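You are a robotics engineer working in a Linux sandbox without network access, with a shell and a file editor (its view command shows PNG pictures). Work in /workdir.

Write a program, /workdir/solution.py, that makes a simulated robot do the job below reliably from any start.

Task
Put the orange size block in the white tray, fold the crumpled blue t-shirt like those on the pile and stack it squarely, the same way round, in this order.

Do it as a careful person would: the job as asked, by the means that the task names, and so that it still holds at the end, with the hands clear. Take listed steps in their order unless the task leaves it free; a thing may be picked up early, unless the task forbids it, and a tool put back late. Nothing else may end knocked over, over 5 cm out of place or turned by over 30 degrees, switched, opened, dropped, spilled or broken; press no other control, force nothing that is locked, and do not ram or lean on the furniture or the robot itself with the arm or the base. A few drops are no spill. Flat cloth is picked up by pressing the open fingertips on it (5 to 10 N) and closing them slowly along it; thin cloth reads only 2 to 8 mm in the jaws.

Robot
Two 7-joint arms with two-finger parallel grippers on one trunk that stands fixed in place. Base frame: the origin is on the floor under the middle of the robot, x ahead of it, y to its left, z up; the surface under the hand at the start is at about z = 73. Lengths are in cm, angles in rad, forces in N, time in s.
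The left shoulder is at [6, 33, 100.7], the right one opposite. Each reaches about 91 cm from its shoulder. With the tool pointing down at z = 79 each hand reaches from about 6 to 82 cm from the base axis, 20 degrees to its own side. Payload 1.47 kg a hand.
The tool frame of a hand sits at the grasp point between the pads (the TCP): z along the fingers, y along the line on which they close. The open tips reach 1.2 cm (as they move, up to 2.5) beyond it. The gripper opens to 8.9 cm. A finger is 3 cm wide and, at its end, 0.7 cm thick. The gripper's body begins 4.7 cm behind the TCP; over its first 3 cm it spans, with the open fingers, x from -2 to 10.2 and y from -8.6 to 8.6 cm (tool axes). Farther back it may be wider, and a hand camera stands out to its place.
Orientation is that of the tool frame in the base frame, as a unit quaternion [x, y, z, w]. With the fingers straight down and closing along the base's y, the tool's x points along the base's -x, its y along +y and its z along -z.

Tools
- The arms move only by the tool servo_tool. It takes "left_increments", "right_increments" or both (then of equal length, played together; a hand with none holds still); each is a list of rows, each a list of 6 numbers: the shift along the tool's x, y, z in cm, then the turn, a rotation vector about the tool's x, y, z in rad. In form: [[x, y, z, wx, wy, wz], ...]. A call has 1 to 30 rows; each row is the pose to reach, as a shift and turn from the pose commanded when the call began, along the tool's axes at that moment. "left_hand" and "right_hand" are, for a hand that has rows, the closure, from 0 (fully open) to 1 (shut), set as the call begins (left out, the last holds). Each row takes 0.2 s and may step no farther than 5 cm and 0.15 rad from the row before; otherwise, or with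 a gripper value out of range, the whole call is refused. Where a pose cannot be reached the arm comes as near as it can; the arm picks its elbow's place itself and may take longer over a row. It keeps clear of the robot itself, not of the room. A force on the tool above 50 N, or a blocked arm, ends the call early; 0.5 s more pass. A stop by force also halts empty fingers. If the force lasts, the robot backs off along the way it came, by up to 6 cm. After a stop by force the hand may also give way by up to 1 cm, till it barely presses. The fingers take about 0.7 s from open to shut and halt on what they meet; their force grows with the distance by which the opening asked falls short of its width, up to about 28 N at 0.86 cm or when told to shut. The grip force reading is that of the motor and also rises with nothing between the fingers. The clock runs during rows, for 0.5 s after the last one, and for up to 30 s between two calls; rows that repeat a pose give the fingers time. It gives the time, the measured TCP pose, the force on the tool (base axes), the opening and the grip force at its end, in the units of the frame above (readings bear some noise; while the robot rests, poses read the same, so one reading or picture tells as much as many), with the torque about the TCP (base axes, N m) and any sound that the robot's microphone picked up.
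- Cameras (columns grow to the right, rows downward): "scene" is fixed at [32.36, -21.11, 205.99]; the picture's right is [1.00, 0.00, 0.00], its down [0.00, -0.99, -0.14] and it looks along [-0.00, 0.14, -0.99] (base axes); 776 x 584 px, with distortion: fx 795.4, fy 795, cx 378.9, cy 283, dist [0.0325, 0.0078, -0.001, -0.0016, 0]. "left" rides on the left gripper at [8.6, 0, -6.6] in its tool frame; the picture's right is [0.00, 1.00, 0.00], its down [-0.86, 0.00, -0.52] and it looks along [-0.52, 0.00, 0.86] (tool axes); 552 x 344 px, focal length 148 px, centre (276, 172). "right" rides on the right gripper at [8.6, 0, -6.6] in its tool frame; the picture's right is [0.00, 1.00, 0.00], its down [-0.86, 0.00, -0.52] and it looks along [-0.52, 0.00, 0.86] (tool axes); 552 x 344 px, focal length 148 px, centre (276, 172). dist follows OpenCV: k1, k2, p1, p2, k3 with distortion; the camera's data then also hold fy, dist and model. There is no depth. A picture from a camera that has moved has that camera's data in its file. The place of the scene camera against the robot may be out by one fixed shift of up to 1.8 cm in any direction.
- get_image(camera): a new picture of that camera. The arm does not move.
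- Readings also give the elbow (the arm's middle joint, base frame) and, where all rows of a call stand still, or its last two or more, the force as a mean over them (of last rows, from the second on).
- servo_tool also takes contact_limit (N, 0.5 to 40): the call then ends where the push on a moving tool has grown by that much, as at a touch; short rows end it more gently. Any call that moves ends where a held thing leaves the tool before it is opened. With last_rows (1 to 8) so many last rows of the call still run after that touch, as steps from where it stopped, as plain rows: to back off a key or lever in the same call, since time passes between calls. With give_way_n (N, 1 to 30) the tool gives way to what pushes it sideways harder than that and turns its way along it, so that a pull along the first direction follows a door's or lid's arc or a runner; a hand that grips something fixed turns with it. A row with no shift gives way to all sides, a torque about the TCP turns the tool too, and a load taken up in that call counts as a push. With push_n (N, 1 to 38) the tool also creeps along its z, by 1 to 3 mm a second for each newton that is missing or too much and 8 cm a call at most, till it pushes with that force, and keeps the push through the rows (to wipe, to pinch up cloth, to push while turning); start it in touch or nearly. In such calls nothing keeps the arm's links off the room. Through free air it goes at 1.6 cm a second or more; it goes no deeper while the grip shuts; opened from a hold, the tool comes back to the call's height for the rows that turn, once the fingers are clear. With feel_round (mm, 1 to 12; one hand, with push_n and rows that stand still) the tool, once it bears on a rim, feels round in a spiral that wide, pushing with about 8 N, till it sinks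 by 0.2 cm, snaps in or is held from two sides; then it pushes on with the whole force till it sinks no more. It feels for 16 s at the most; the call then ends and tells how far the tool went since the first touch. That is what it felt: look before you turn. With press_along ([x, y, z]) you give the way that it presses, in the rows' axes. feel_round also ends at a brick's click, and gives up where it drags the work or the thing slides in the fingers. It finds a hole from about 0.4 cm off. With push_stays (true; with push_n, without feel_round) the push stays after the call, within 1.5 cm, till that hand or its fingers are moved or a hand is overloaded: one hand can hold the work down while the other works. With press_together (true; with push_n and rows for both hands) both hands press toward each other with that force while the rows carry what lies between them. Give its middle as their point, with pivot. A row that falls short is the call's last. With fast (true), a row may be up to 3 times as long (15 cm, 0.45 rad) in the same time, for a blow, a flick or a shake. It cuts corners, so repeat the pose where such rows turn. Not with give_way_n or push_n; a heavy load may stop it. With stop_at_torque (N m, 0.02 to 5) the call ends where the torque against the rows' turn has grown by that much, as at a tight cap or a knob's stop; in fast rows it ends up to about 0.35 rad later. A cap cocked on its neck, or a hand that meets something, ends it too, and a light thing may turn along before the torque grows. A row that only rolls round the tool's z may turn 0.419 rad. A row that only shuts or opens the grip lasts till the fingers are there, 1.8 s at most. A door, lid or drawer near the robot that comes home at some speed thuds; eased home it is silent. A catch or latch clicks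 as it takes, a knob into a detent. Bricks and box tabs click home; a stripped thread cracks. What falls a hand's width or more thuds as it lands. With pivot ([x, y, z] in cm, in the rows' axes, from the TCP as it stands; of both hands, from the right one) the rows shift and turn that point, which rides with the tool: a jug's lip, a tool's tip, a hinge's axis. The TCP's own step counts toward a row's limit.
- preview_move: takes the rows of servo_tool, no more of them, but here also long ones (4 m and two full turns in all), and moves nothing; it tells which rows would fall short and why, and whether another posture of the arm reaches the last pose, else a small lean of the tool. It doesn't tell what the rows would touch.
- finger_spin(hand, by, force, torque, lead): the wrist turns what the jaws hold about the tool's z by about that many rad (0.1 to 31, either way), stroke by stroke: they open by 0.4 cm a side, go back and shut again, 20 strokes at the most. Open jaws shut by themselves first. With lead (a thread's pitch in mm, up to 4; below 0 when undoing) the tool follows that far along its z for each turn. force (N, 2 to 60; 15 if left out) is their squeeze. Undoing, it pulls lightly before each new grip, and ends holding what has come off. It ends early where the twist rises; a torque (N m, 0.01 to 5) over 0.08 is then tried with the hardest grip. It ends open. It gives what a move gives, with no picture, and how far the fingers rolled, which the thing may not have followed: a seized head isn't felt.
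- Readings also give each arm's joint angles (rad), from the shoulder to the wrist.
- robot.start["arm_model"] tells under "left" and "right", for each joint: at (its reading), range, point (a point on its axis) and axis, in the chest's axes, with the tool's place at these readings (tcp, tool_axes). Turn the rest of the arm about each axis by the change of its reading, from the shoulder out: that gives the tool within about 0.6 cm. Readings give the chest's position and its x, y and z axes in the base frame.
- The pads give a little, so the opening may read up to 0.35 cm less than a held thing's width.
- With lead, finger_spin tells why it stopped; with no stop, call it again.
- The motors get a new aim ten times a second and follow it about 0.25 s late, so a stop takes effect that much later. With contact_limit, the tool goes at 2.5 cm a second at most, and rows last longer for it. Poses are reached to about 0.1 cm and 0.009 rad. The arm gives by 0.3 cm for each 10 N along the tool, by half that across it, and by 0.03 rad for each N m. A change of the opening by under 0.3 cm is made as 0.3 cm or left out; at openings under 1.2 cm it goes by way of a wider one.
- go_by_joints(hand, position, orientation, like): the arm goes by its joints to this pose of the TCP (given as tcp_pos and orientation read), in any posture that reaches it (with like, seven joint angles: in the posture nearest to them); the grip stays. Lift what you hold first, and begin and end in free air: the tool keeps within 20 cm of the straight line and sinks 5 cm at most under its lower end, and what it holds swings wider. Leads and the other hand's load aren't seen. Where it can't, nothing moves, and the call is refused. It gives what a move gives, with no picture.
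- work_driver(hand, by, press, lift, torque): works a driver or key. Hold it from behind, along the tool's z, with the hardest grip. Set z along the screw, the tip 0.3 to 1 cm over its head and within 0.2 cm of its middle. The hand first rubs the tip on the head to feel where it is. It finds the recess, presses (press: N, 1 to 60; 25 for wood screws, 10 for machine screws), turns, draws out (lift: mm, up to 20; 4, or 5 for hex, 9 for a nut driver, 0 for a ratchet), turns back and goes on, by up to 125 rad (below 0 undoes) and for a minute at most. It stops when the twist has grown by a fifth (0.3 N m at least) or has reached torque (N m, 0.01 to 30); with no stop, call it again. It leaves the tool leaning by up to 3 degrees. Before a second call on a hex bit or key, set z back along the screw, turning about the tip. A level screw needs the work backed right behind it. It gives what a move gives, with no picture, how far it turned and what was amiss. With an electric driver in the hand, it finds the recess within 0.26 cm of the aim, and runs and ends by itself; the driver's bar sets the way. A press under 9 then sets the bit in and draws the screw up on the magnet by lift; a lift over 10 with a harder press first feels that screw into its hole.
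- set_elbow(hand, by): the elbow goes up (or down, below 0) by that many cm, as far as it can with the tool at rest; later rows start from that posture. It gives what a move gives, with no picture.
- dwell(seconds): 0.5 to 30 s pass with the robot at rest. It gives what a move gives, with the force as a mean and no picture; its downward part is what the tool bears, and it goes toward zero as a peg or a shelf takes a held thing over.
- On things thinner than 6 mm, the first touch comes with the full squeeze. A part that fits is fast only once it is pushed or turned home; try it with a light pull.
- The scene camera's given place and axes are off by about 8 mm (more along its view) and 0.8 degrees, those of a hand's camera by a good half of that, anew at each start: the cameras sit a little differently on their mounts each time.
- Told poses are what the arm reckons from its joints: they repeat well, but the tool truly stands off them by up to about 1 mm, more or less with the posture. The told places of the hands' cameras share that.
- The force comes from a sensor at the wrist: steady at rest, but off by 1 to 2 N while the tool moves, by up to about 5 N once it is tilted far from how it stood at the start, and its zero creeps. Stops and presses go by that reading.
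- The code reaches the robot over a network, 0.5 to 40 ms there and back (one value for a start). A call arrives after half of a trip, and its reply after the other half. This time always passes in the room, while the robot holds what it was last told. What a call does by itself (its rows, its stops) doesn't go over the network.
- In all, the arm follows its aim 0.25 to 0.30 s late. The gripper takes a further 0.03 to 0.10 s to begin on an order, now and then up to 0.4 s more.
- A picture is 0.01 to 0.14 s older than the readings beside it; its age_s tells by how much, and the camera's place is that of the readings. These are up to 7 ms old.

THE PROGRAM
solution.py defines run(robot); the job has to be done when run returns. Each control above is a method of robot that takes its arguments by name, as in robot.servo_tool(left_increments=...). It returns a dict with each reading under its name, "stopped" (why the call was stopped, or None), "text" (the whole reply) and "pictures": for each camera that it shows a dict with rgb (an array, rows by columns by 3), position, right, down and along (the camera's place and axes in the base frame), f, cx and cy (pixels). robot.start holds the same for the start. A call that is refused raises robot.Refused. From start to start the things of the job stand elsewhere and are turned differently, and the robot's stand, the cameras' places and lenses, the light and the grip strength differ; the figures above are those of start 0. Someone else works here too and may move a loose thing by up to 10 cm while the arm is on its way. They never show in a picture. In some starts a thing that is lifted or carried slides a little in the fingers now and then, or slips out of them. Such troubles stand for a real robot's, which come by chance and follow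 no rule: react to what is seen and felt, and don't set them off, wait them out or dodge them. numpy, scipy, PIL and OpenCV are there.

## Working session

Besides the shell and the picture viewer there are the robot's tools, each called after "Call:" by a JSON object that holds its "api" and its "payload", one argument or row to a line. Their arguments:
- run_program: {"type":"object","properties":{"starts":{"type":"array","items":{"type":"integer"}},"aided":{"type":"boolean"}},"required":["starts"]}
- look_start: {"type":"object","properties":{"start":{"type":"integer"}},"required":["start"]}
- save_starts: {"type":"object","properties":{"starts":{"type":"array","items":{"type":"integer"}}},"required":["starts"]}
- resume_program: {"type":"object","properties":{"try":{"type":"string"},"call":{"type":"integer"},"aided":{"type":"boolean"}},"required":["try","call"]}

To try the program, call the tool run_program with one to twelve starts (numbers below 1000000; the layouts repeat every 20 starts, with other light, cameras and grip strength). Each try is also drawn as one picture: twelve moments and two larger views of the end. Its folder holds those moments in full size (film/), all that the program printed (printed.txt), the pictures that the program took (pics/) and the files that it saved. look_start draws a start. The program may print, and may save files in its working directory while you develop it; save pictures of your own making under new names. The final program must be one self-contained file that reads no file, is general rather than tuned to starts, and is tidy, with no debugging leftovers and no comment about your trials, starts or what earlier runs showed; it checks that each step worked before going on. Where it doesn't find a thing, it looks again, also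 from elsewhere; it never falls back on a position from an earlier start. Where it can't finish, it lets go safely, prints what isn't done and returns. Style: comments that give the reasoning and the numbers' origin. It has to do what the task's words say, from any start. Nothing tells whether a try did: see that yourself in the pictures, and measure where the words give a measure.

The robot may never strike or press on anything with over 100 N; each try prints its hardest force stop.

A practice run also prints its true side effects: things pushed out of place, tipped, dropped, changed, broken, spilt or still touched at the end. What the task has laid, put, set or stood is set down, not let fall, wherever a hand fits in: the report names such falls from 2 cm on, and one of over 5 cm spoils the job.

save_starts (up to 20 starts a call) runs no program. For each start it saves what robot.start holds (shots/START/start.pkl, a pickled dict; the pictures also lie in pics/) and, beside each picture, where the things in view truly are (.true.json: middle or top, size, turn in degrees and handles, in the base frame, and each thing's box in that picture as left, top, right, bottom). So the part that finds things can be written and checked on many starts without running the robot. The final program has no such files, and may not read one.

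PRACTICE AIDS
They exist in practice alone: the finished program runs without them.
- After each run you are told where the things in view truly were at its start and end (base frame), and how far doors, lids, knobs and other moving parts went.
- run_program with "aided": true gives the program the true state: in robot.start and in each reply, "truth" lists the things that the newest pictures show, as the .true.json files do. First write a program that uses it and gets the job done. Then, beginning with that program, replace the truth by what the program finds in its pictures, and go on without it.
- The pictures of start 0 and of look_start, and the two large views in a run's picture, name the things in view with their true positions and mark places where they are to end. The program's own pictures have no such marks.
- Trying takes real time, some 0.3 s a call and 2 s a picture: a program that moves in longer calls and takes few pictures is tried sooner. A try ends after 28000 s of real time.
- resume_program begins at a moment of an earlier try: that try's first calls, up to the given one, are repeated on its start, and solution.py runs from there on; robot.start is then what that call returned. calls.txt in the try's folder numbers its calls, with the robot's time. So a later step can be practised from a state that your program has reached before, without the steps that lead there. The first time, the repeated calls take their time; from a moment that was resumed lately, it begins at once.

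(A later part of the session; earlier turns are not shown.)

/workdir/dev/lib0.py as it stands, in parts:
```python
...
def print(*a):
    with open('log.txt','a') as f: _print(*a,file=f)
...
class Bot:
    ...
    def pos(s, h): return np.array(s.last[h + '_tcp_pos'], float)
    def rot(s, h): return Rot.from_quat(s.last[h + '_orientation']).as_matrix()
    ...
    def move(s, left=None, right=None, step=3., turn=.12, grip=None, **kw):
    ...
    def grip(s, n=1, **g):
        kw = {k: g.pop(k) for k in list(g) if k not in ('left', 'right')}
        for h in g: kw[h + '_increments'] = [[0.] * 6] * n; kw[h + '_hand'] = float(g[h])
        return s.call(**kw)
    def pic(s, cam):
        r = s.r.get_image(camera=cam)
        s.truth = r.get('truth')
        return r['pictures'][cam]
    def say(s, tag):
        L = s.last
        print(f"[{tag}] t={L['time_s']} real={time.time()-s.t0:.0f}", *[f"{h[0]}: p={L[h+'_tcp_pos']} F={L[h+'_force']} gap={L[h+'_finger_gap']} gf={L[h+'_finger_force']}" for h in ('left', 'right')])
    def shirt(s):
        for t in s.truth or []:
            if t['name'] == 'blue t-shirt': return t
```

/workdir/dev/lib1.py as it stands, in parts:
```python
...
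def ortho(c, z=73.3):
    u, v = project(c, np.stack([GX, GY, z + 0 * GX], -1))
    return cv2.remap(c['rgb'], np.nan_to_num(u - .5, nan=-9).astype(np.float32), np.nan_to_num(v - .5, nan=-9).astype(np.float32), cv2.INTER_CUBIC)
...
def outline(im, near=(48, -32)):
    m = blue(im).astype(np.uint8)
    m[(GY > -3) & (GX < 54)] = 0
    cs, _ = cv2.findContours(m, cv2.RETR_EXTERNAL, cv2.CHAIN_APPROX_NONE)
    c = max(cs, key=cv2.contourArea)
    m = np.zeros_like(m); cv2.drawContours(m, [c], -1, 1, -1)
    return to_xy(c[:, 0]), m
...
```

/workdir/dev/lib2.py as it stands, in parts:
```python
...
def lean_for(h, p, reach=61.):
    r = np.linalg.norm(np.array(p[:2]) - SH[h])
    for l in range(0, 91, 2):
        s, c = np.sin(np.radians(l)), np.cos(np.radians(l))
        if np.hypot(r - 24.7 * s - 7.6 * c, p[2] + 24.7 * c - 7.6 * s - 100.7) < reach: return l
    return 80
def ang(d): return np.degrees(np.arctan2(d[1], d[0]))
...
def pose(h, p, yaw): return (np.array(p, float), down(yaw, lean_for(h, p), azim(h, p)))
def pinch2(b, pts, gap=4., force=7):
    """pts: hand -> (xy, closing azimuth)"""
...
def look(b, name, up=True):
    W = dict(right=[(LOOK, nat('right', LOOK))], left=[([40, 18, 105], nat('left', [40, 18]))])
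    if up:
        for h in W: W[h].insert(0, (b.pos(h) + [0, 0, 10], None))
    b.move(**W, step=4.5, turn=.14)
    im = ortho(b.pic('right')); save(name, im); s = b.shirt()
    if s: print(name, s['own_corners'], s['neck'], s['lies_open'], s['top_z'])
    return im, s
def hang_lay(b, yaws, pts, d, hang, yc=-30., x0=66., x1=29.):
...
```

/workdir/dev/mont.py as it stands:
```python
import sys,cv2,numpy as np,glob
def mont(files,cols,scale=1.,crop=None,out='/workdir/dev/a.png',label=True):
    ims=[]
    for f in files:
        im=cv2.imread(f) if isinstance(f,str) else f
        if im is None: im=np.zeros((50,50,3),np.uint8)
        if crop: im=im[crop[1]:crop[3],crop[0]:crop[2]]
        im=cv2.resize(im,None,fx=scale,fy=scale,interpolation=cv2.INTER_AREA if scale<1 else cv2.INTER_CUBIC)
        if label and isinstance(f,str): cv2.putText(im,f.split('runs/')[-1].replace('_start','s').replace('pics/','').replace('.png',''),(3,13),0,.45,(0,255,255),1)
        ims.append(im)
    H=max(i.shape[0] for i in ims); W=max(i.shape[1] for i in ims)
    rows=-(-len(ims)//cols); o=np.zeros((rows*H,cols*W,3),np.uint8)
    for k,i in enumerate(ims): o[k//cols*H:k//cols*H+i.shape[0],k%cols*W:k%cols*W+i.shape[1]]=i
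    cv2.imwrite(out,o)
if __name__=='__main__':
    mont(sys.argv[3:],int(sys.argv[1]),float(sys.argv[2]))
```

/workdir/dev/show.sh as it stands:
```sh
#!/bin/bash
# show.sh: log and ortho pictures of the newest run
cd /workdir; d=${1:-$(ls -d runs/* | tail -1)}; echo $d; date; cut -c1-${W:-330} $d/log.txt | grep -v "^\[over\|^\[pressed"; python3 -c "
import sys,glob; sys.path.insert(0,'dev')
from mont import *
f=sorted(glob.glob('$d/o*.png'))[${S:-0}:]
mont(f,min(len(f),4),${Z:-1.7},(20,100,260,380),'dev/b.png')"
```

View /workdir/dev/b.png

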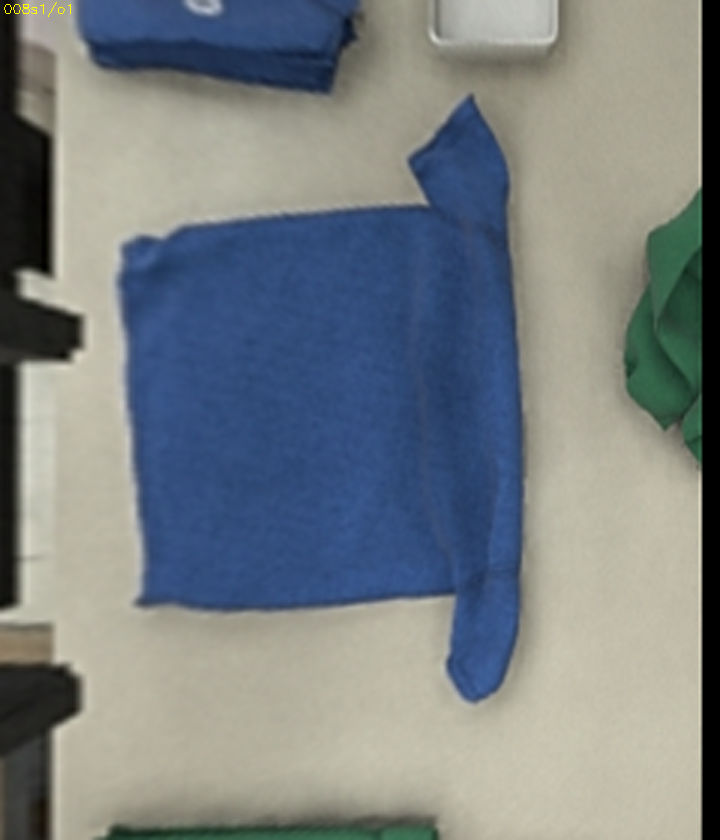

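```bash
cd /workdir/dev; cat > e3.py <<'EOF'
def run(robot):
    b = Bot(robot)
    im = ortho(b.pic('right')); s = b.shirt(); c, m = outline(im)
    C = np.array(s['own_corners'])[:, :2]
    pts = {'left': (C[1] + [1.2, -1.], 0), 'right': (C[0] + [1.0, 1.0], 0)}
    hang_lay(b, pinch2(b, pts), pts, 28, 41, yc=-30, x0=69, x1=27)
    im, s = look(b, 'o1'); b.pic('scene')
    C = np.array(s['own_corners'])[:, :2]; N = np.array(s['neck'][:2])
    a = N - C[:2].mean(0); a /= np.linalg.norm(a); u = np.array([-a[1], a[0]])
    pts = {'left': (N + 12 * u - 4 * a, ang(a)), 'right': (N - 12 * u - 4 * a, ang(a))}
    hang_lay(b, pinch2(b, pts), pts, 23.5, 37, yc=-29, x0=22, x1=63)
    im, s = look(b, 'o2'); b.pic('scene')
EOF
cat lib0.py kin.py lib1.py lib2.py e3.py > ../solution.py
```

```text
(no output)
```

Call:
{"api": "resume_program", "payload": {
  "try": "008_start1",
  "call": 45,
  "aided": true
}}

```text
start 1: the program ran to its end; ended at 132 s after 21 calls; force stops 0; side effects: none; picture: runs/009_start1/film.png
truly, at the start (base frame, cm): orange size block middle [34.5, 7.4, 78.6], turned -88.0 degrees; team tee tray top [60.3, 10.2, 73.4], turned -90.0 degrees; blue t-shirt middle [47.5, -31.4, 76.2], its own corners (two of the hem, then the upper outer ends) [[48.5, -27.1, 73.1], [50.4, -32.0, 73.2], [48.7, -42.7, 73.1], [42.1, -27.6, 73.1]], the middle of its top edge [47.3, -34.9, 77.3], 19% lying open; folded blue t-shirt middle [39.1, 7.7, 76.1], turned -91.0 degrees; folded blue t-shirt middle [39.0, 6.7, 74.0], turned -94.0 degrees; white tray middle [60.3, 10.2, 74.1], turned -90.0 degrees
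truly, at the end (base frame, cm): orange size block middle [34.5, 7.4, 78.6], turned -88.0 degrees; team tee tray top [60.3, 10.2, 73.4], turned -90.0 degrees; blue t-shirt middle [48.3, -28.6, 73.5], its own corners (two of the hem, then the upper outer ends) [[25.4, -44.2, 73.9], [26.5, -12.2, 73.9], [56.9, -12.8, 73.1], [56.2, -46.2, 73.1]], the middle of its top edge [67.5, -28.5, 73.2], 92% lying open; folded blue t-shirt middle [39.1, 7.7, 76.1], turned -91.0 degrees; folded blue t-shirt middle [39.0, 6.7, 74.0], turned -94.0 degrees; white tray middle [60.3, 10.2, 74.1], turned -90.0 degrees
```

```bash
S=0 Z=3 /workdir/dev/show.sh; cat /workdir/runs/009*/calls.txt | tail -3
```

```text
runs/009_start1
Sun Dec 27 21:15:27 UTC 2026
[shut] t=91.9 real=43 l: p=[31.56, -16.1, 75.78] F=[1.1, 0.7, 7.3] gap=0.36 gf=22.1 r: p=[33.69, -43.18, 75.69] F=[0.8, -0.2, 6.6] gap=0.32 gf=21.6
  short left 0.7 [ 57.14 -16.19 121.37] [ 57. -16. 122.] [0.892, 0.38, -0.18, 1.138, 0.096, 0.941, -0.93] []
  short right 0.6 [ 57.16 -44.14 121.48] [ 57. -44. 122.] [0.002, 0.201, -0.272, 1.107, 0.061, 1.717, 1.398] []
[hang] t=95.5 real=70 l: p=[57.14, -16.19, 121.37] F=[0.5, 0.0, -0.2] gap=0.36 gf=21.8 r: p=[57.16, -44.14, 121.48] F=[-0.1, 0.4, -0.5] gap=0.32 gf=21.5
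{'name': 'blue t-shirt', 'centre': [59.6, -30.4, 99.3], 'corners': [[64.1, -12.3, 87.4], [57.8, -15.5, 120.1], [58.4, -48.4, 86.6], [64.8, -47.3, 85.3]], 'top_z': 121.8, 'own_corners': [[57.0, -46.2, 120.7], [58.1, -15.9, 119.4], [64.7, -13.2, 86.9], [59.8, -48.4, 85.8]], 'lies_open': 0.17, 'neck': [59.4, -29.8, 79.5]}
[laid] t=100.6 real=110 l: p=[27.08, -15.65, 76.27] F=[0.4, -0.4, 0.4] gap=0.36 gf=21.8 r: p=[27.18, -44.36, 76.08] F=[0.3, 0.3, 0.1] gap=0.32 gf=22.1
o1 [[24.9, -45.9, 73.8], [25.7, -15.1, 73.3], [55.8, -13.6, 73.1], [55.5, -46.6, 73.1]] [66.6, -29.9, 73.2] 0.91 76.3
[shut] t=115.9 real=190 l: p=[62.54, -17.65, 76.03] F=[-0.5, 0.1, 7.3] gap=0.36 gf=21.5 r: p=[62.82, -41.9, 75.73] F=[-0.6, -0.2, 6.7] gap=0.52 gf=4.0
  short left 0.8 [ 33.64 -17.37 117.26] [ 33.5  -17.25 118.  ] [1.319, 0.297, -0.34, 1.131, 0.11, 1.564, -0.431] []
  short right 0.5 [ 33.68 -40.51 117.56] [ 33.5  -40.75 118.  ] [0.375, -0.623, -0.37, 1.934, -0.222, 1.799, 1.588] []
[hang] t=120.3 real=216 l: p=[33.64, -17.37, 117.26] F=[0.2, 0.0, -0.2] gap=0.36 gf=21.4 r: p=[33.68, -40.51, 117.56] F=[0.2, 0.4, -0.5] gap=0.44 gf=2.5
{'name': 'blue t-shirt', 'centre': [33.4, -28.9, 99.8], 'corners': [[36.1, -47.8, 107.5], [35.0, -10.1, 107.5], [32.2, -9.1, 107.1], [30.7, -47.1, 103.5]], 'top_z': 116.7, 'own_corners': [[29.2, -42.1, 78.1], [30.1, -14.7, 78.1], [35.3, -10.3, 108.6], [36.0, -47.7, 108.6]], 'lies_open': 0.15, 'neck': [36.4, -28.7, 113.1]}
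[laid] t=126.2 real=256 l: p=[62.91, -16.86, 76.36] F=[0.1, -0.8, 0.0] gap=0.36 gf=22.1 r: p=[62.89, -41.33, 76.37] F=[0.1, 1.1, 0.2] gap=0.48 gf=2.5
o2 [[25.4, -44.2, 73.9], [26.5, -12.2, 73.9], [56.9, -12.8, 73.1], [56.2, -46.2, 73.1]] [67.5, -28.5, 73.2] 0.92 75.9
64 131.9 s servo_tool
65 131.9 s get_image
66 131.9 s get_image
```

View /workdir/dev/b.png

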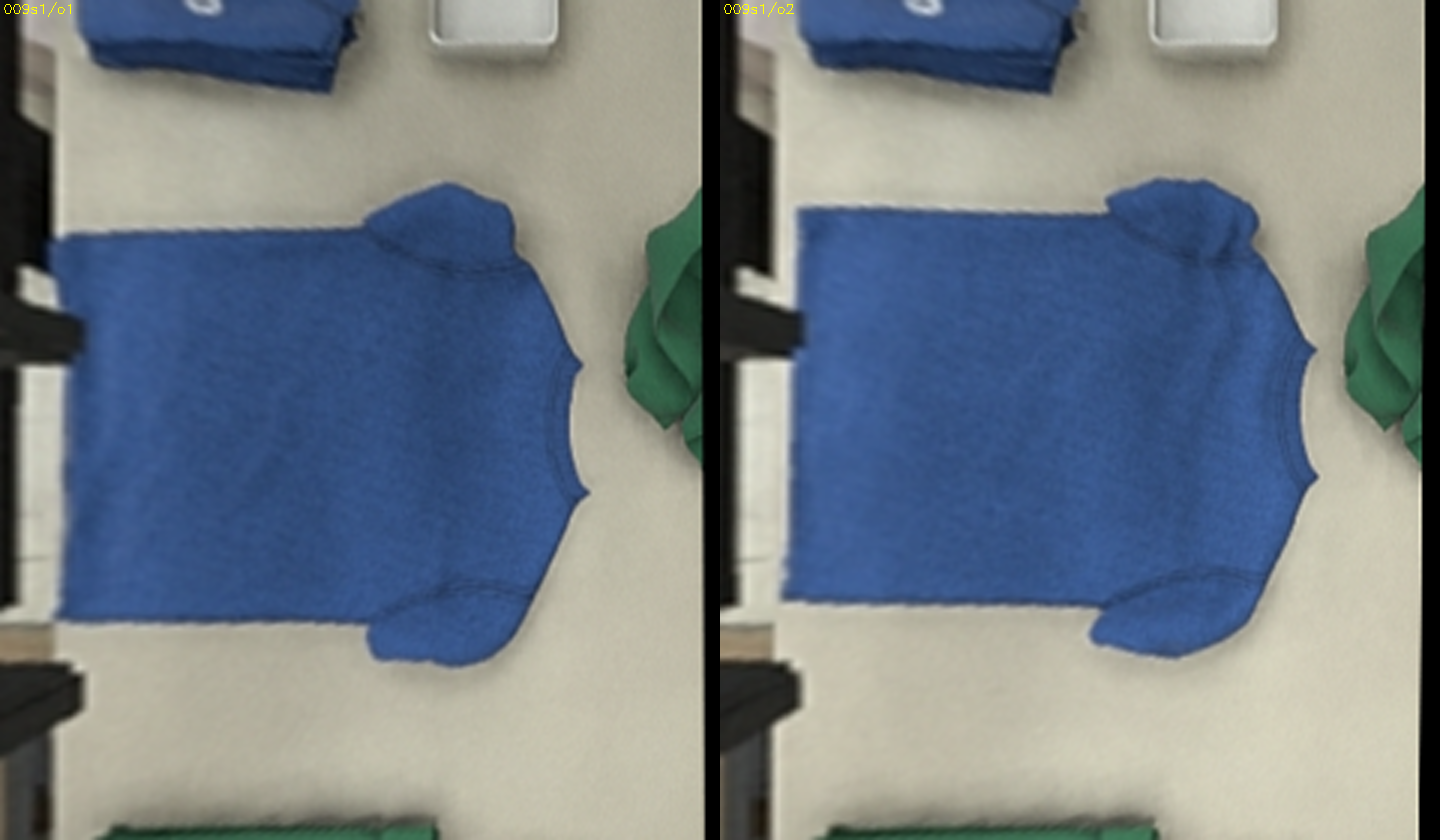

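```bash
cd /workdir/dev; cat >> lib2.py <<'EOF'
def arc(b, yaws, moves, tilt=0.):
    """moves: hand -> (unit vector across the fold line, radius, final tip height)"""
    W = {}
    for h, (u, r, zf) in moves.items():
        p0, R0 = b.pos(h), b.rot(h); tip0 = p0 + R0[:, 2] * 2.5; W[h] = []
        for t in np.linspace(0, np.pi, 7)[1:]:
            tip = tip0 + np.r_[u * r * (1 - np.cos(t)), max(.75 * r * np.sin(t), 0) + zf * t / np.pi]
            R = R0
            if lean_for(h, p0, 62) > 0 or lean_for(h, tip - R0[:, 2] * 2.5) > 0: R = pose(h, tip - R0[:, 2] * 2.5, yaws[h])[1]
            W[h].append((tip - R[:, 2] * 2.5, R))
    b.move(**W, step=3, turn=.14); b.say('arc')
    b.grip(**{h: .6 for h in moves})
EOF
cat > e3.py <<'EOF'
def run(robot):
    b = Bot(robot)
    yc = -28.3; U = np.array([0, 1.])
    y = pinch2(b, {'left': (np.array([55., yc + 18]), 90)}, 3)
    arc(b, y, {'left': (-U, 8.0, 1.)})
    im, s = look(b, 'o1')
    y = pinch2(b, {'left': (np.array([28.3, yc + 14.7]), 90)}, 3)
    arc(b, y, {'left': (-U, 5, 1.)})
    im, s = look(b, 'o2')
    y = pinch2(b, {'right': (np.array([54., yc - 19]), 90), 'left': (np.array([27.5, yc - 14.7]), 60)}, 3)
    arc(b, y, {'right': (U, 9.0, 1.5), 'left': (U, 5, 1.)})
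    im, s = look(b, 'o3'); b.pic('scene')
EOF
cat lib0.py kin.py lib1.py lib2.py e3.py > ../solution.py
```

```text
(no output)
```

Call:
{"api": "resume_program", "payload": {
  "try": "009_start1",
  "call": 66,
  "aided": true
}}

```text
start 1: the program ran to its end; ended at 172 s after 22 calls; force stops 0; side effects: none; picture: runs/010_start1/film.png
truly, at the start (base frame, cm): orange size block middle [34.5, 7.4, 78.6], turned -88.0 degrees; team tee tray top [60.3, 10.2, 73.4], turned -90.0 degrees; blue t-shirt middle [47.5, -31.4, 76.2], its own corners (two of the hem, then the upper outer ends) [[48.5, -27.1, 73.1], [50.4, -32.0, 73.2], [48.7, -42.7, 73.1], [42.1, -27.6, 73.1]], the middle of its top edge [47.3, -34.9, 77.3], 19% lying open; folded blue t-shirt middle [39.1, 7.7, 76.1], turned -91.0 degrees; folded blue t-shirt middle [39.0, 6.7, 74.0], turned -94.0 degrees; white tray middle [60.3, 10.2, 74.1], turned -90.0 degrees
truly, at the end (base frame, cm): orange size block middle [34.5, 7.4, 78.6], turned -88.0 degrees; team tee tray top [60.3, 10.2, 73.4], turned -90.0 degrees; blue t-shirt middle [48.5, -30.3, 73.6], its own corners (two of the hem, then the upper outer ends) [[25.3, -43.2, 73.9], [29.9, -22.7, 74.5], [57.4, -23.4, 75.5], [56.2, -46.2, 73.1]], the middle of its top edge [67.9, -28.5, 73.2], 74% lying open; green shorts middle [81.9, -21.3, 76.5], its own corners (two of the hem, then the upper outer ends) [[77.1, -20.0, 73.1], [77.7, -31.8, 73.1], [88.7, -32.9, 73.5], [90.9, -18.1, 73.2]], the middle of its top edge [84.1, -28.7, 73.1], 17% lying open; folded blue t-shirt middle [39.1, 7.7, 76.1], turned -91.0 degrees; folded blue t-shirt middle [39.0, 6.7, 74.0], turned -94.0 degrees
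```

```bash
S=0 Z=2.3 /workdir/dev/show.sh; cat /workdir/runs/010*/calls.txt | tail -3
```

```text
runs/010_start1
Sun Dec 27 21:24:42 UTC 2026
[shut] t=138.1 real=26 l: p=[55.15, -10.49, 75.92] F=[0.1, -1.4, 6.8] gap=0.32 gf=22.0 r: p=[54.95, -33.1, 112.0] F=[0.1, 0.0, -0.2] gap=4.48 gf=0.1
[arc] t=141.1 real=47 l: p=[54.56, -25.56, 76.35] F=[0.3, 1.2, 3.9] gap=0.32 gf=22.1 r: p=[54.96, -33.1, 111.99] F=[0.2, 0.2, -0.1] gap=4.48 gf=0.0
o1 [[25.7, -44.0, 73.9], [30.3, -13.0, 73.8], [57.4, -23.4, 75.5], [56.2, -46.2, 73.1]] [67.9, -28.5, 73.2] 0.76 75.8
[shut] t=151.7 real=91 l: p=[28.26, -13.74, 75.67] F=[-1.4, 1.3, 8.6] gap=0.16 gf=21.7 r: p=[55.04, -32.96, 112.01] F=[0.2, 0.2, 0.0] gap=4.48 gf=0.1
  short left 0.5 [ 28.17 -23.49  76.19] [ 28.26 -23.74  76.67] [1.337, 0.726, -0.169, 1.625, 0.157, 0.805, 1.103] []
[arc] t=153.4 real=103 l: p=[28.17, -23.49, 76.19] F=[0.2, 0.1, 0.4] gap=0.12 gf=21.6 r: p=[55.04, -32.98, 112.01] F=[0.1, 0.1, -0.1] gap=4.48 gf=0.1
o2 [[25.3, -43.2, 73.9], [29.9, -22.7, 74.5], [57.4, -23.4, 75.5], [56.2, -46.2, 73.1]] [67.9, -28.5, 73.2] 0.74 76.8
  short left 12.5 [ 27.64 -35.61  87.02] [ 26.35020751 -42.2184824   76.43574579] [1.487, 0.723, -0.202, 1.459, -0.396, 0.616, 1.066] ['left hand out of reach, approached as far as the arm can: row 14 (row 14: the arm would meet the other arm; short by 2.7 cm and 0.017 rad)']
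  short right 10.3 [ 54.07 -46.27  86.4 ] [ 54.   -47.3   76.19] [0.428, 0.295, -0.735, 2.072, 0.262, 0.864, -0.457] ['left hand out of reach, approached as far as the arm can: row 14 (row 14: the arm would meet the other arm; short by 2.7 cm and 0.017 rad)']
[shut] t=165.8 real=141 l: p=[28.38, -36.0, 85.6] F=[0.4, -0.1, 0.3] gap=0.0 gf=15.8 r: p=[54.12, -46.28, 84.94] F=[0.2, 0.1, -0.2] gap=0.0 gf=18.2
[arc] t=169.8 real=146 l: p=[29.41, -26.84, 86.92] F=[-0.2, 0.0, 0.0] gap=0.0 gf=16.0 r: p=[54.11, -28.29, 86.32] F=[0.2, -0.1, 0.0] gap=0.0 gf=18.1
  short left 47.2 [ 29.37 -26.8   94.54] [ 40.  18. 105.] [1.143, 0.634, 0.087, 1.218, -0.059, 1.292, 0.628] ['left hand out of reach, approached as far as the arm can: row 3 (row 3: the arm would meet the other arm; short by 2.4 cm and 0.0 rad)']
  short right 16.4 [ 54.11 -28.26  96.36] [ 55. -33. 112.] [0.668, 0.058, -0.583, 1.995, 0.038, 1.096, 0.072] ['left hand out of reach, approached as far as the arm can: row 3 (row 3: the arm would meet the other arm; short by 2.4 cm and 0.0 rad)']
o3 [[25.3, -43.2, 73.9], [29.9, -22.7, 74.5], [57.4, -23.4, 75.5], [56.2, -46.2, 73.1]] [67.9, -28.5, 73.2] 0.74 76.8
86 172.1 s servo_tool
87 172.2 s get_image
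88 172.2 s get_image
```

View /workdir/dev/b.png

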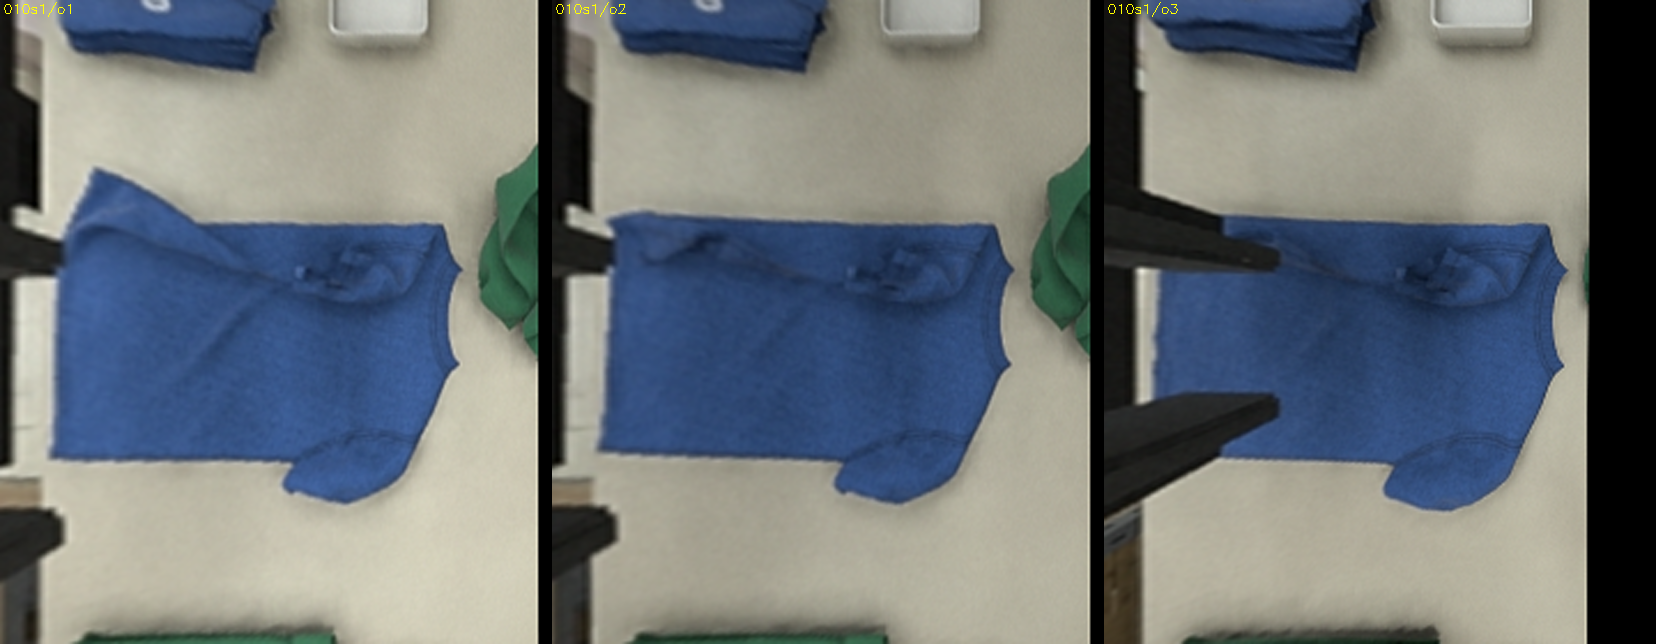

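```bash
cd /workdir/dev; cat > e3.py <<'EOF'
def glance(b, name, up):
    b.move(**{up: (b.pos(up) + [0, 0, 8], None)}, step=4.5)
    return look(b, name, False)
def run(robot):
    b = Bot(robot)
    yc = -28.3; U = np.array([0, 1.])
    y = pinch2(b, {'left': (np.array([46., yc + 15]), 90)}, 3)
    arc(b, y, {'left': (-U, 6.3, 1.)})
    im, s = glance(b, 'o1', 'left')
    y = pinch2(b, {'right': (np.array([27.8, yc - 14.7]), 90)}, 3)
    arc(b, y, {'right': (U, 5.8, 1.)})
    im, s = glance(b, 'o2', 'right')
    y = pinch2(b, {'right': (np.array([56., yc - 19.]), 90)}, 3)
    arc(b, y, {'right': (U, 10, 1.5)})
    im, s = glance(b, 'o3', 'right')
EOF
cat lib0.py kin.py lib1.py lib2.py e3.py > ../solution.py
```

```text
(no output)
```

Call:
{"api": "resume_program", "payload": {
  "try": "009_start1",
  "call": 66,
  "aided": true
}}

```text
start 1: the program ran to its end; ended at 170 s after 24 calls; force stops 0; side effects: none; picture: runs/011_start1/film.png
truly, at the start (base frame, cm): orange size block middle [34.5, 7.4, 78.6], turned -88.0 degrees; team tee tray top [60.3, 10.2, 73.4], turned -90.0 degrees; blue t-shirt middle [47.5, -31.4, 76.2], its own corners (two of the hem, then the upper outer ends) [[48.5, -27.1, 73.1], [50.4, -32.0, 73.2], [48.7, -42.7, 73.1], [42.1, -27.6, 73.1]], the middle of its top edge [47.3, -34.9, 77.3], 19% lying open; folded blue t-shirt middle [39.1, 7.7, 76.1], turned -91.0 degrees; folded blue t-shirt middle [39.0, 6.7, 74.0], turned -94.0 degrees; white tray middle [60.3, 10.2, 74.1], turned -90.0 degrees
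truly, at the end (base frame, cm): orange size block middle [34.5, 7.4, 78.6], turned -88.0 degrees; team tee tray top [60.3, 10.2, 73.4], turned -90.0 degrees; blue t-shirt middle [47.8, -27.0, 73.9], its own corners (two of the hem, then the upper outer ends) [[26.7, -32.3, 74.4], [32.0, -13.4, 74.2], [52.7, -16.2, 73.1], [54.1, -29.2, 74.5]], the middle of its top edge [67.4, -28.3, 73.2], 59% lying open; folded blue t-shirt middle [39.1, 7.7, 76.1], turned -91.0 degrees; folded blue t-shirt middle [39.0, 6.7, 74.0], turned -94.0 degrees; white tray middle [60.3, 10.2, 74.1], turned -90.0 degrees
```

```bash
S=0 Z=2.3 W=200 /workdir/dev/show.sh; cat /workdir/runs/011*/calls.txt | tail -1
```

```text
runs/011_start1
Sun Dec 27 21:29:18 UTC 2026
[shut] t=137.4 real=22 l: p=[46.15, -13.51, 75.69] F=[-1.3, 0.2, 7.4] gap=0.24 gf=21.5 r: p=[54.95, -33.11, 112.0] F=[0.1, 0.2, -0.2] gap=4.48 gf=0.1
[arc] t=139.6 real=35 l: p=[46.0, -25.61, 76.28] F=[0.8, 0.6, 1.7] gap=0.24 gf=22.1 r: p=[54.96, -33.11, 112.0] F=[0.1, 0.1, -0.2] gap=4.48 gf=0.0
o1 [[25.9, -42.9, 73.9], [32.9, -12.8, 74.1], [52.8, -16.2, 73.1], [56.0, -46.2, 73.1]] [67.7, -28.1, 73.2] 0.77 77.2
[shut] t=149.8 real=74 l: p=[40.01, 17.86, 105.3] F=[0.1, 0.1, 0.1] gap=3.56 gf=0.1 r: p=[28.04, -43.0, 75.7] F=[-0.5, 0.1, 7.4] gap=0.16 gf=22.4
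[arc] t=152.3 real=90 l: p=[40.02, 17.85, 105.3] F=[0.0, 0.2, 0.2] gap=3.56 gf=0.3 r: p=[28.02, -31.28, 76.38] F=[-0.1, -0.2, 1.5] gap=0.08 gf=21.9
o2 [[26.3, -32.4, 74.5], [32.0, -13.4, 74.2], [52.7, -16.2, 73.1], [54.8, -45.9, 73.1]] [67.5, -28.3, 73.2] 0.71 77.1
[shut] t=162.2 real=132 l: p=[39.98, 18.01, 104.96] F=[0.1, 0.0, 0.0] gap=3.56 gf=0.1 r: p=[56.15, -47.18, 75.84] F=[-0.2, 1.9, 6.9] gap=0.28 gf=22.3
  short right 0.5 [ 55.92 -27.26  76.87] [ 56.15 -27.18  77.34] [0.557, 0.468, -0.449, 2.103, 0.337, 0.639, -0.124] []
[arc] t=165.2 real=152 l: p=[39.99, 17.99, 104.96] F=[0.1, 0.1, -0.1] gap=3.56 gf=0.0 r: p=[55.92, -27.26, 76.87] F=[0.2, 0.1, 0.1] gap=0.28 gf=22.0
o3 [[26.7, -32.3, 74.4], [32.0, -13.4, 74.2], [52.7, -16.2, 73.1], [54.1, -29.2, 74.5]] [67.4, -28.3, 73.2] 0.59 77.1
90 169.9 s get_image
```

View /workdir/dev/b.png

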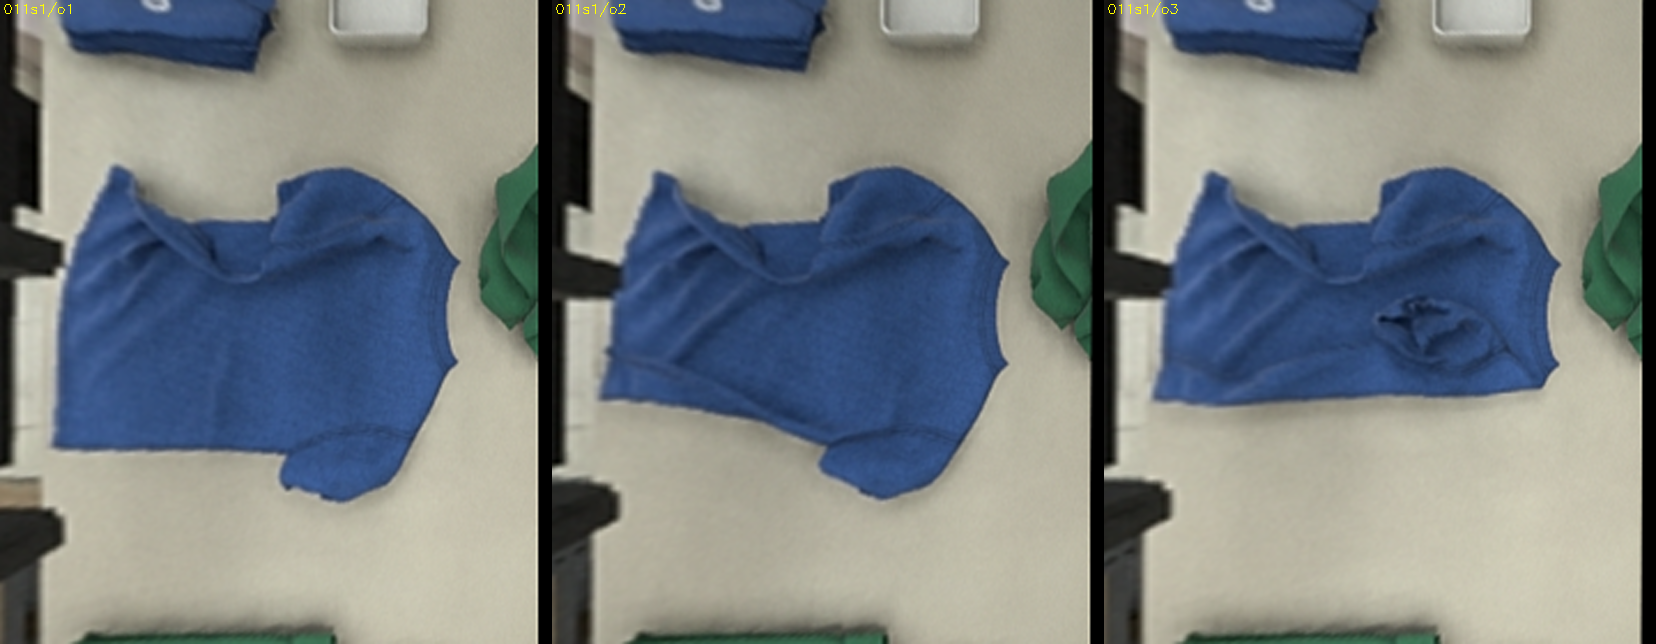

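```bash
cd /workdir/dev; cat > e3.py <<'EOF'
def glance(b, name, up):
    b.move(**{up: (b.pos(up) + [0, 0, 8], None)}, step=4.5)
    return look(b, name, False)
def up(b, h): b.move(**{h: (b.pos(h) + [0, 0, 6], None)}, step=4.5)
def run(robot):
    b = Bot(robot)
    yc = -28.3; U = np.array([0, 1.])
    y = pinch2(b, {'left': (np.array([28.5, yc + 14.6]), 90)}, 3.5)
    arc(b, y, {'left': (-U, 5.3, 1.)}); up(b, 'left')
    y = pinch2(b, {'left': (np.array([59., yc + 16.5]), 90)}, 3)
    arc(b, y, {'left': (-U, 7.0, 1.5)})
    im, s = glance(b, 'o1', 'left')
    y = pinch2(b, {'right': (np.array([27.8, yc - 14.5]), 90)}, 3.5)
    arc(b, y, {'right': (U, 5.3, 1.)}); up(b, 'right')
    y = pinch2(b, {'right': (np.array([60., yc - 16.3]), 90)}, 3)
    arc(b, y, {'right': (U, 7, 1.5)})
    im, s = glance(b, 'o2', 'right')
    N = np.array(s['neck'][:2])
    y = pinch2(b, {'left': (N + [-4.5, 7.3], 0), 'right': (N + [-4.5, -7.3], 0)}, 3)
    def at(x, z): return {'left': pose('left', [x, -28 + 7.3, z], y['left']), 'right': pose('right', [x, -28 - 7.3, z], y['right'])}
    ks = [at(60, 85), at(45, 102), at(35, 117)]
    b.move(**{h: [k[h] for k in ks] for h in y}, step=4, turn=.14, grip={h: 1 for h in y}); b.say('hang')
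    b.pic('scene'); print(b.shirt()); b.pic('left')
    ks = [at(35, 115), at(38, 112), at(56, 94), at(54, 88), at(45, 81), at(39, 77.5)]
    b.move(**{h: [k[h] for k in ks] for h in y}, step=3, turn=.14); b.say('laid')
    b.grip(left=.6, right=.6)
    im, s = look(b, 'o3'); b.pic('scene'); print(s)
EOF
cat lib0.py kin.py lib1.py lib2.py e3.py > ../solution.py
```

```text
(no output)
```

Call:
{"api": "resume_program", "payload": {
  "try": "009_start1",
  "call": 66,
  "aided": true
}}

```text
start 1: the program ran to its end; ended at 205 s after 39 calls; force stops 0; side effects: none; picture: runs/012_start1/film.png
truly, at the start (base frame, cm): orange size block middle [34.5, 7.4, 78.6], turned -88.0 degrees; team tee tray top [60.3, 10.2, 73.4], turned -90.0 degrees; blue t-shirt middle [47.5, -31.4, 76.2], its own corners (two of the hem, then the upper outer ends) [[48.5, -27.1, 73.1], [50.4, -32.0, 73.2], [48.7, -42.7, 73.1], [42.1, -27.6, 73.1]], the middle of its top edge [47.3, -34.9, 77.3], 19% lying open; folded blue t-shirt middle [39.1, 7.7, 76.1], turned -91.0 degrees; folded blue t-shirt middle [39.0, 6.7, 74.0], turned -94.0 degrees; white tray middle [60.3, 10.2, 74.1], turned -90.0 degrees
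truly, at the end (base frame, cm): orange size block middle [34.5, 7.4, 78.6], turned -88.0 degrees; team tee tray top [60.3, 10.2, 73.4], turned -90.0 degrees; blue t-shirt middle [43.9, -19.4, 75.3], its own corners (two of the hem, then the upper outer ends) [[31.2, -25.0, 74.0], [29.0, -22.4, 74.3], [50.1, -27.7, 73.9], [44.6, -15.6, 73.1]], the middle of its top edge [47.9, -17.8, 79.9], 24% lying open; folded blue t-shirt middle [39.1, 7.7, 76.1], turned -91.0 degrees; folded blue t-shirt middle [39.0, 6.7, 74.0], turned -94.0 degrees; white tray middle [60.3, 10.2, 74.1], turned -90.0 degrees
```

```bash
S=0 Z=2.3 W=330 /workdir/dev/show.sh; grep get_image /workdir/runs/012*/calls.txt | tail -7; cd /workdir; python3 dev/mont.py 3 0.8 $(ls runs/012*/pics/*scene.png | tail -2) $(ls runs/012*/pics/*left.png | tail -1)
```

```text
runs/012_start1
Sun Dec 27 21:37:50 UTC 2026
[shut] t=138.5 real=28 l: p=[28.67, -13.88, 75.7] F=[0.5, -1.4, 7.4] gap=0.4 gf=22.0 r: p=[54.95, -33.07, 112.01] F=[0.0, 0.2, -0.2] gap=4.48 gf=0.0
  short left 0.5 [ 28.7  -24.26  76.25] [ 28.67 -24.48  76.7 ] [1.339, 0.75, -0.176, 1.585, 0.157, 0.817, 1.101] []
[arc] t=140.2 real=41 l: p=[28.7, -24.26, 76.25] F=[0.4, 0.3, 3.0] gap=0.4 gf=21.2 r: p=[54.96, -33.09, 112.01] F=[0.2, 0.2, -0.2] gap=4.48 gf=0.0
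[shut] t=148.2 real=100 l: p=[59.14, -12.05, 75.78] F=[-0.4, -0.2, 7.8] gap=0.4 gf=22.2 r: p=[54.94, -33.07, 112.02] F=[0.3, 0.1, 0.0] gap=4.48 gf=0.1
[arc] t=150.6 real=123 l: p=[58.3, -24.97, 76.57] F=[0.3, 1.1, 4.4] gap=0.36 gf=22.0 r: p=[54.96, -33.09, 112.01] F=[0.2, 0.0, -0.1] gap=4.48 gf=0.0
  short left 0.8 [ 58.15 -24.96  84.14] [ 58.35 -25.02  84.93] [0.96, 0.92, -0.173, 1.25, 0.239, 0.464, 0.709] []
o1 [[24.4, -42.3, 73.8], [26.9, -26.0, 74.8], [56.7, -22.3, 74.9], [55.5, -46.2, 73.1]] [67.6, -28.4, 73.2] 0.73 76.7
[shut] t=163.2 real=175 l: p=[40.05, 17.9, 105.17] F=[0.2, -0.1, 0.1] gap=3.56 gf=0.0 r: p=[28.0, -42.84, 75.68] F=[0.2, 1.9, 6.3] gap=0.0 gf=18.1
[arc] t=164.9 real=181 l: p=[40.06, 17.9, 105.17] F=[0.1, 0.2, 0.1] gap=3.56 gf=0.1 r: p=[27.91, -32.23, 76.37] F=[0.7, 0.4, -0.2] gap=0.0 gf=18.3
[shut] t=173.6 real=217 l: p=[40.06, 17.9, 105.17] F=[0.0, 0.0, 0.1] gap=3.56 gf=0.0 r: p=[60.19, -44.79, 75.75] F=[0.4, 0.0, 6.0] gap=0.32 gf=21.2
  short right 0.5 [ 60.02 -30.66  76.79] [ 60.19 -30.79  77.25] [0.468, 0.578, -0.456, 1.934, 0.377, 0.717, -0.213] []
[arc] t=176.4 real=248 l: p=[40.07, 17.89, 105.17] F=[0.0, -0.1, -0.1] gap=3.56 gf=0.1 r: p=[60.02, -30.66, 76.79] F=[-0.2, -0.1, 0.3] gap=0.32 gf=21.9
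o2 [[24.2, -34.5, 74.5], [26.9, -27.5, 74.8], [56.5, -23.3, 74.9], [58.7, -36.4, 74.8]] [67.6, -29.1, 73.2] 0.53 76.7
[shut] t=191.6 real=334 l: p=[63.2, -21.23, 76.07] F=[-1.3, 1.2, 7.9] gap=0.36 gf=6.2 r: p=[63.23, -36.48, 75.85] F=[0.3, -0.6, 7.0] gap=0.0 gf=18.2
  short left 0.6 [ 35.12 -20.85 116.39] [ 35.  -20.7 117. ] [1.321, 0.326, -0.339, 1.155, 0.129, 1.407, -0.449] []
[hang] t=195.0 real=354 l: p=[35.12, -20.85, 116.39] F=[0.6, -0.2, -1.0] gap=0.36 gf=5.7 r: p=[35.0, -35.21, 116.6] F=[0.0, 0.2, -0.3] gap=0.0 gf=17.8
{'name': 'blue t-shirt', 'centre': [35.4, -21.6, 93.3], 'corners': [[42.3, -27.3, 86.7], [43.4, -16.6, 102.3], [25.3, -18.8, 77.1], [30.8, -25.8, 99.8]], 'top_z': 114.9, 'own_corners': [[32.8, -26.4, 73.2], [30.7, -22.7, 76.7], [36.5, -26.6, 101.5], [39.2, -17.2, 82.5]], 'lies_open': 0.11, 'neck': [40.8, -17.9, 107.1]}
  short left 0.6 [ 39.27 -20.4   77.98] [ 39.  -20.7  77.5] [1.234, 0.735, -0.276, 1.588, 0.281, 0.789, -0.642] []
  short right 0.6 [ 38.7  -35.81  77.53] [ 39.  -35.3  77.5] [0.859, -0.058, -0.976, 2.74, -0.04, 0.456, 1.517] []
[laid] t=200.1 real=389 l: p=[39.27, -20.4, 77.98] F=[-4.3, 16.1, 8.5] gap=0.4 gf=6.2 r: p=[38.7, -35.81, 77.53] F=[4.9, -16.0, -7.9] gap=0.0 gf=18.2
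  short left 3.1 [ 39.79  15.73 107.05] [ 40.  18. 105.] [1.175, -0.363, -0.552, 2.037, -0.232, 1.473, 0.284] []
  short right 1.8 [ 54.63 -31.28 112.12] [ 55. -33. 112.] [1.234, 0.098, -1.25, 1.562, 0.058, 1.532, -0.037] []
o3 [[31.2, -25.0, 74.0], [29.0, -22.4, 74.3], [50.1, -27.7, 73.9], [44.6, -15.6, 73.1]] [47.9, -17.8, 79.9] 0.24 81.5
{'name': 'blue t-shirt', 'centre': [43.9, -19.4, 75.3], 'corners': [[51.9, -28.1, 73.6], [53.3, -14.3, 75.2], [26.5, -17.0, 74.2], [33.3, -27.7, 73.8]], 'top_z': 81.5, 'own_corners': [[31.2, -25.0, 74.0], [29.0, -22.4, 74.3], [50.1, -27.7, 73.9], [44.6, -15.6, 73.1]], 'lies_open': 0.24, 'neck': [47.9, -17.8, 79.9]}
66 131.9 s get_image
80 157.8 s get_image
94 180.5 s get_image
99 195.0 s get_image
100 195.0 s get_image
104 204.8 s get_image
105 204.8 s get_image
```

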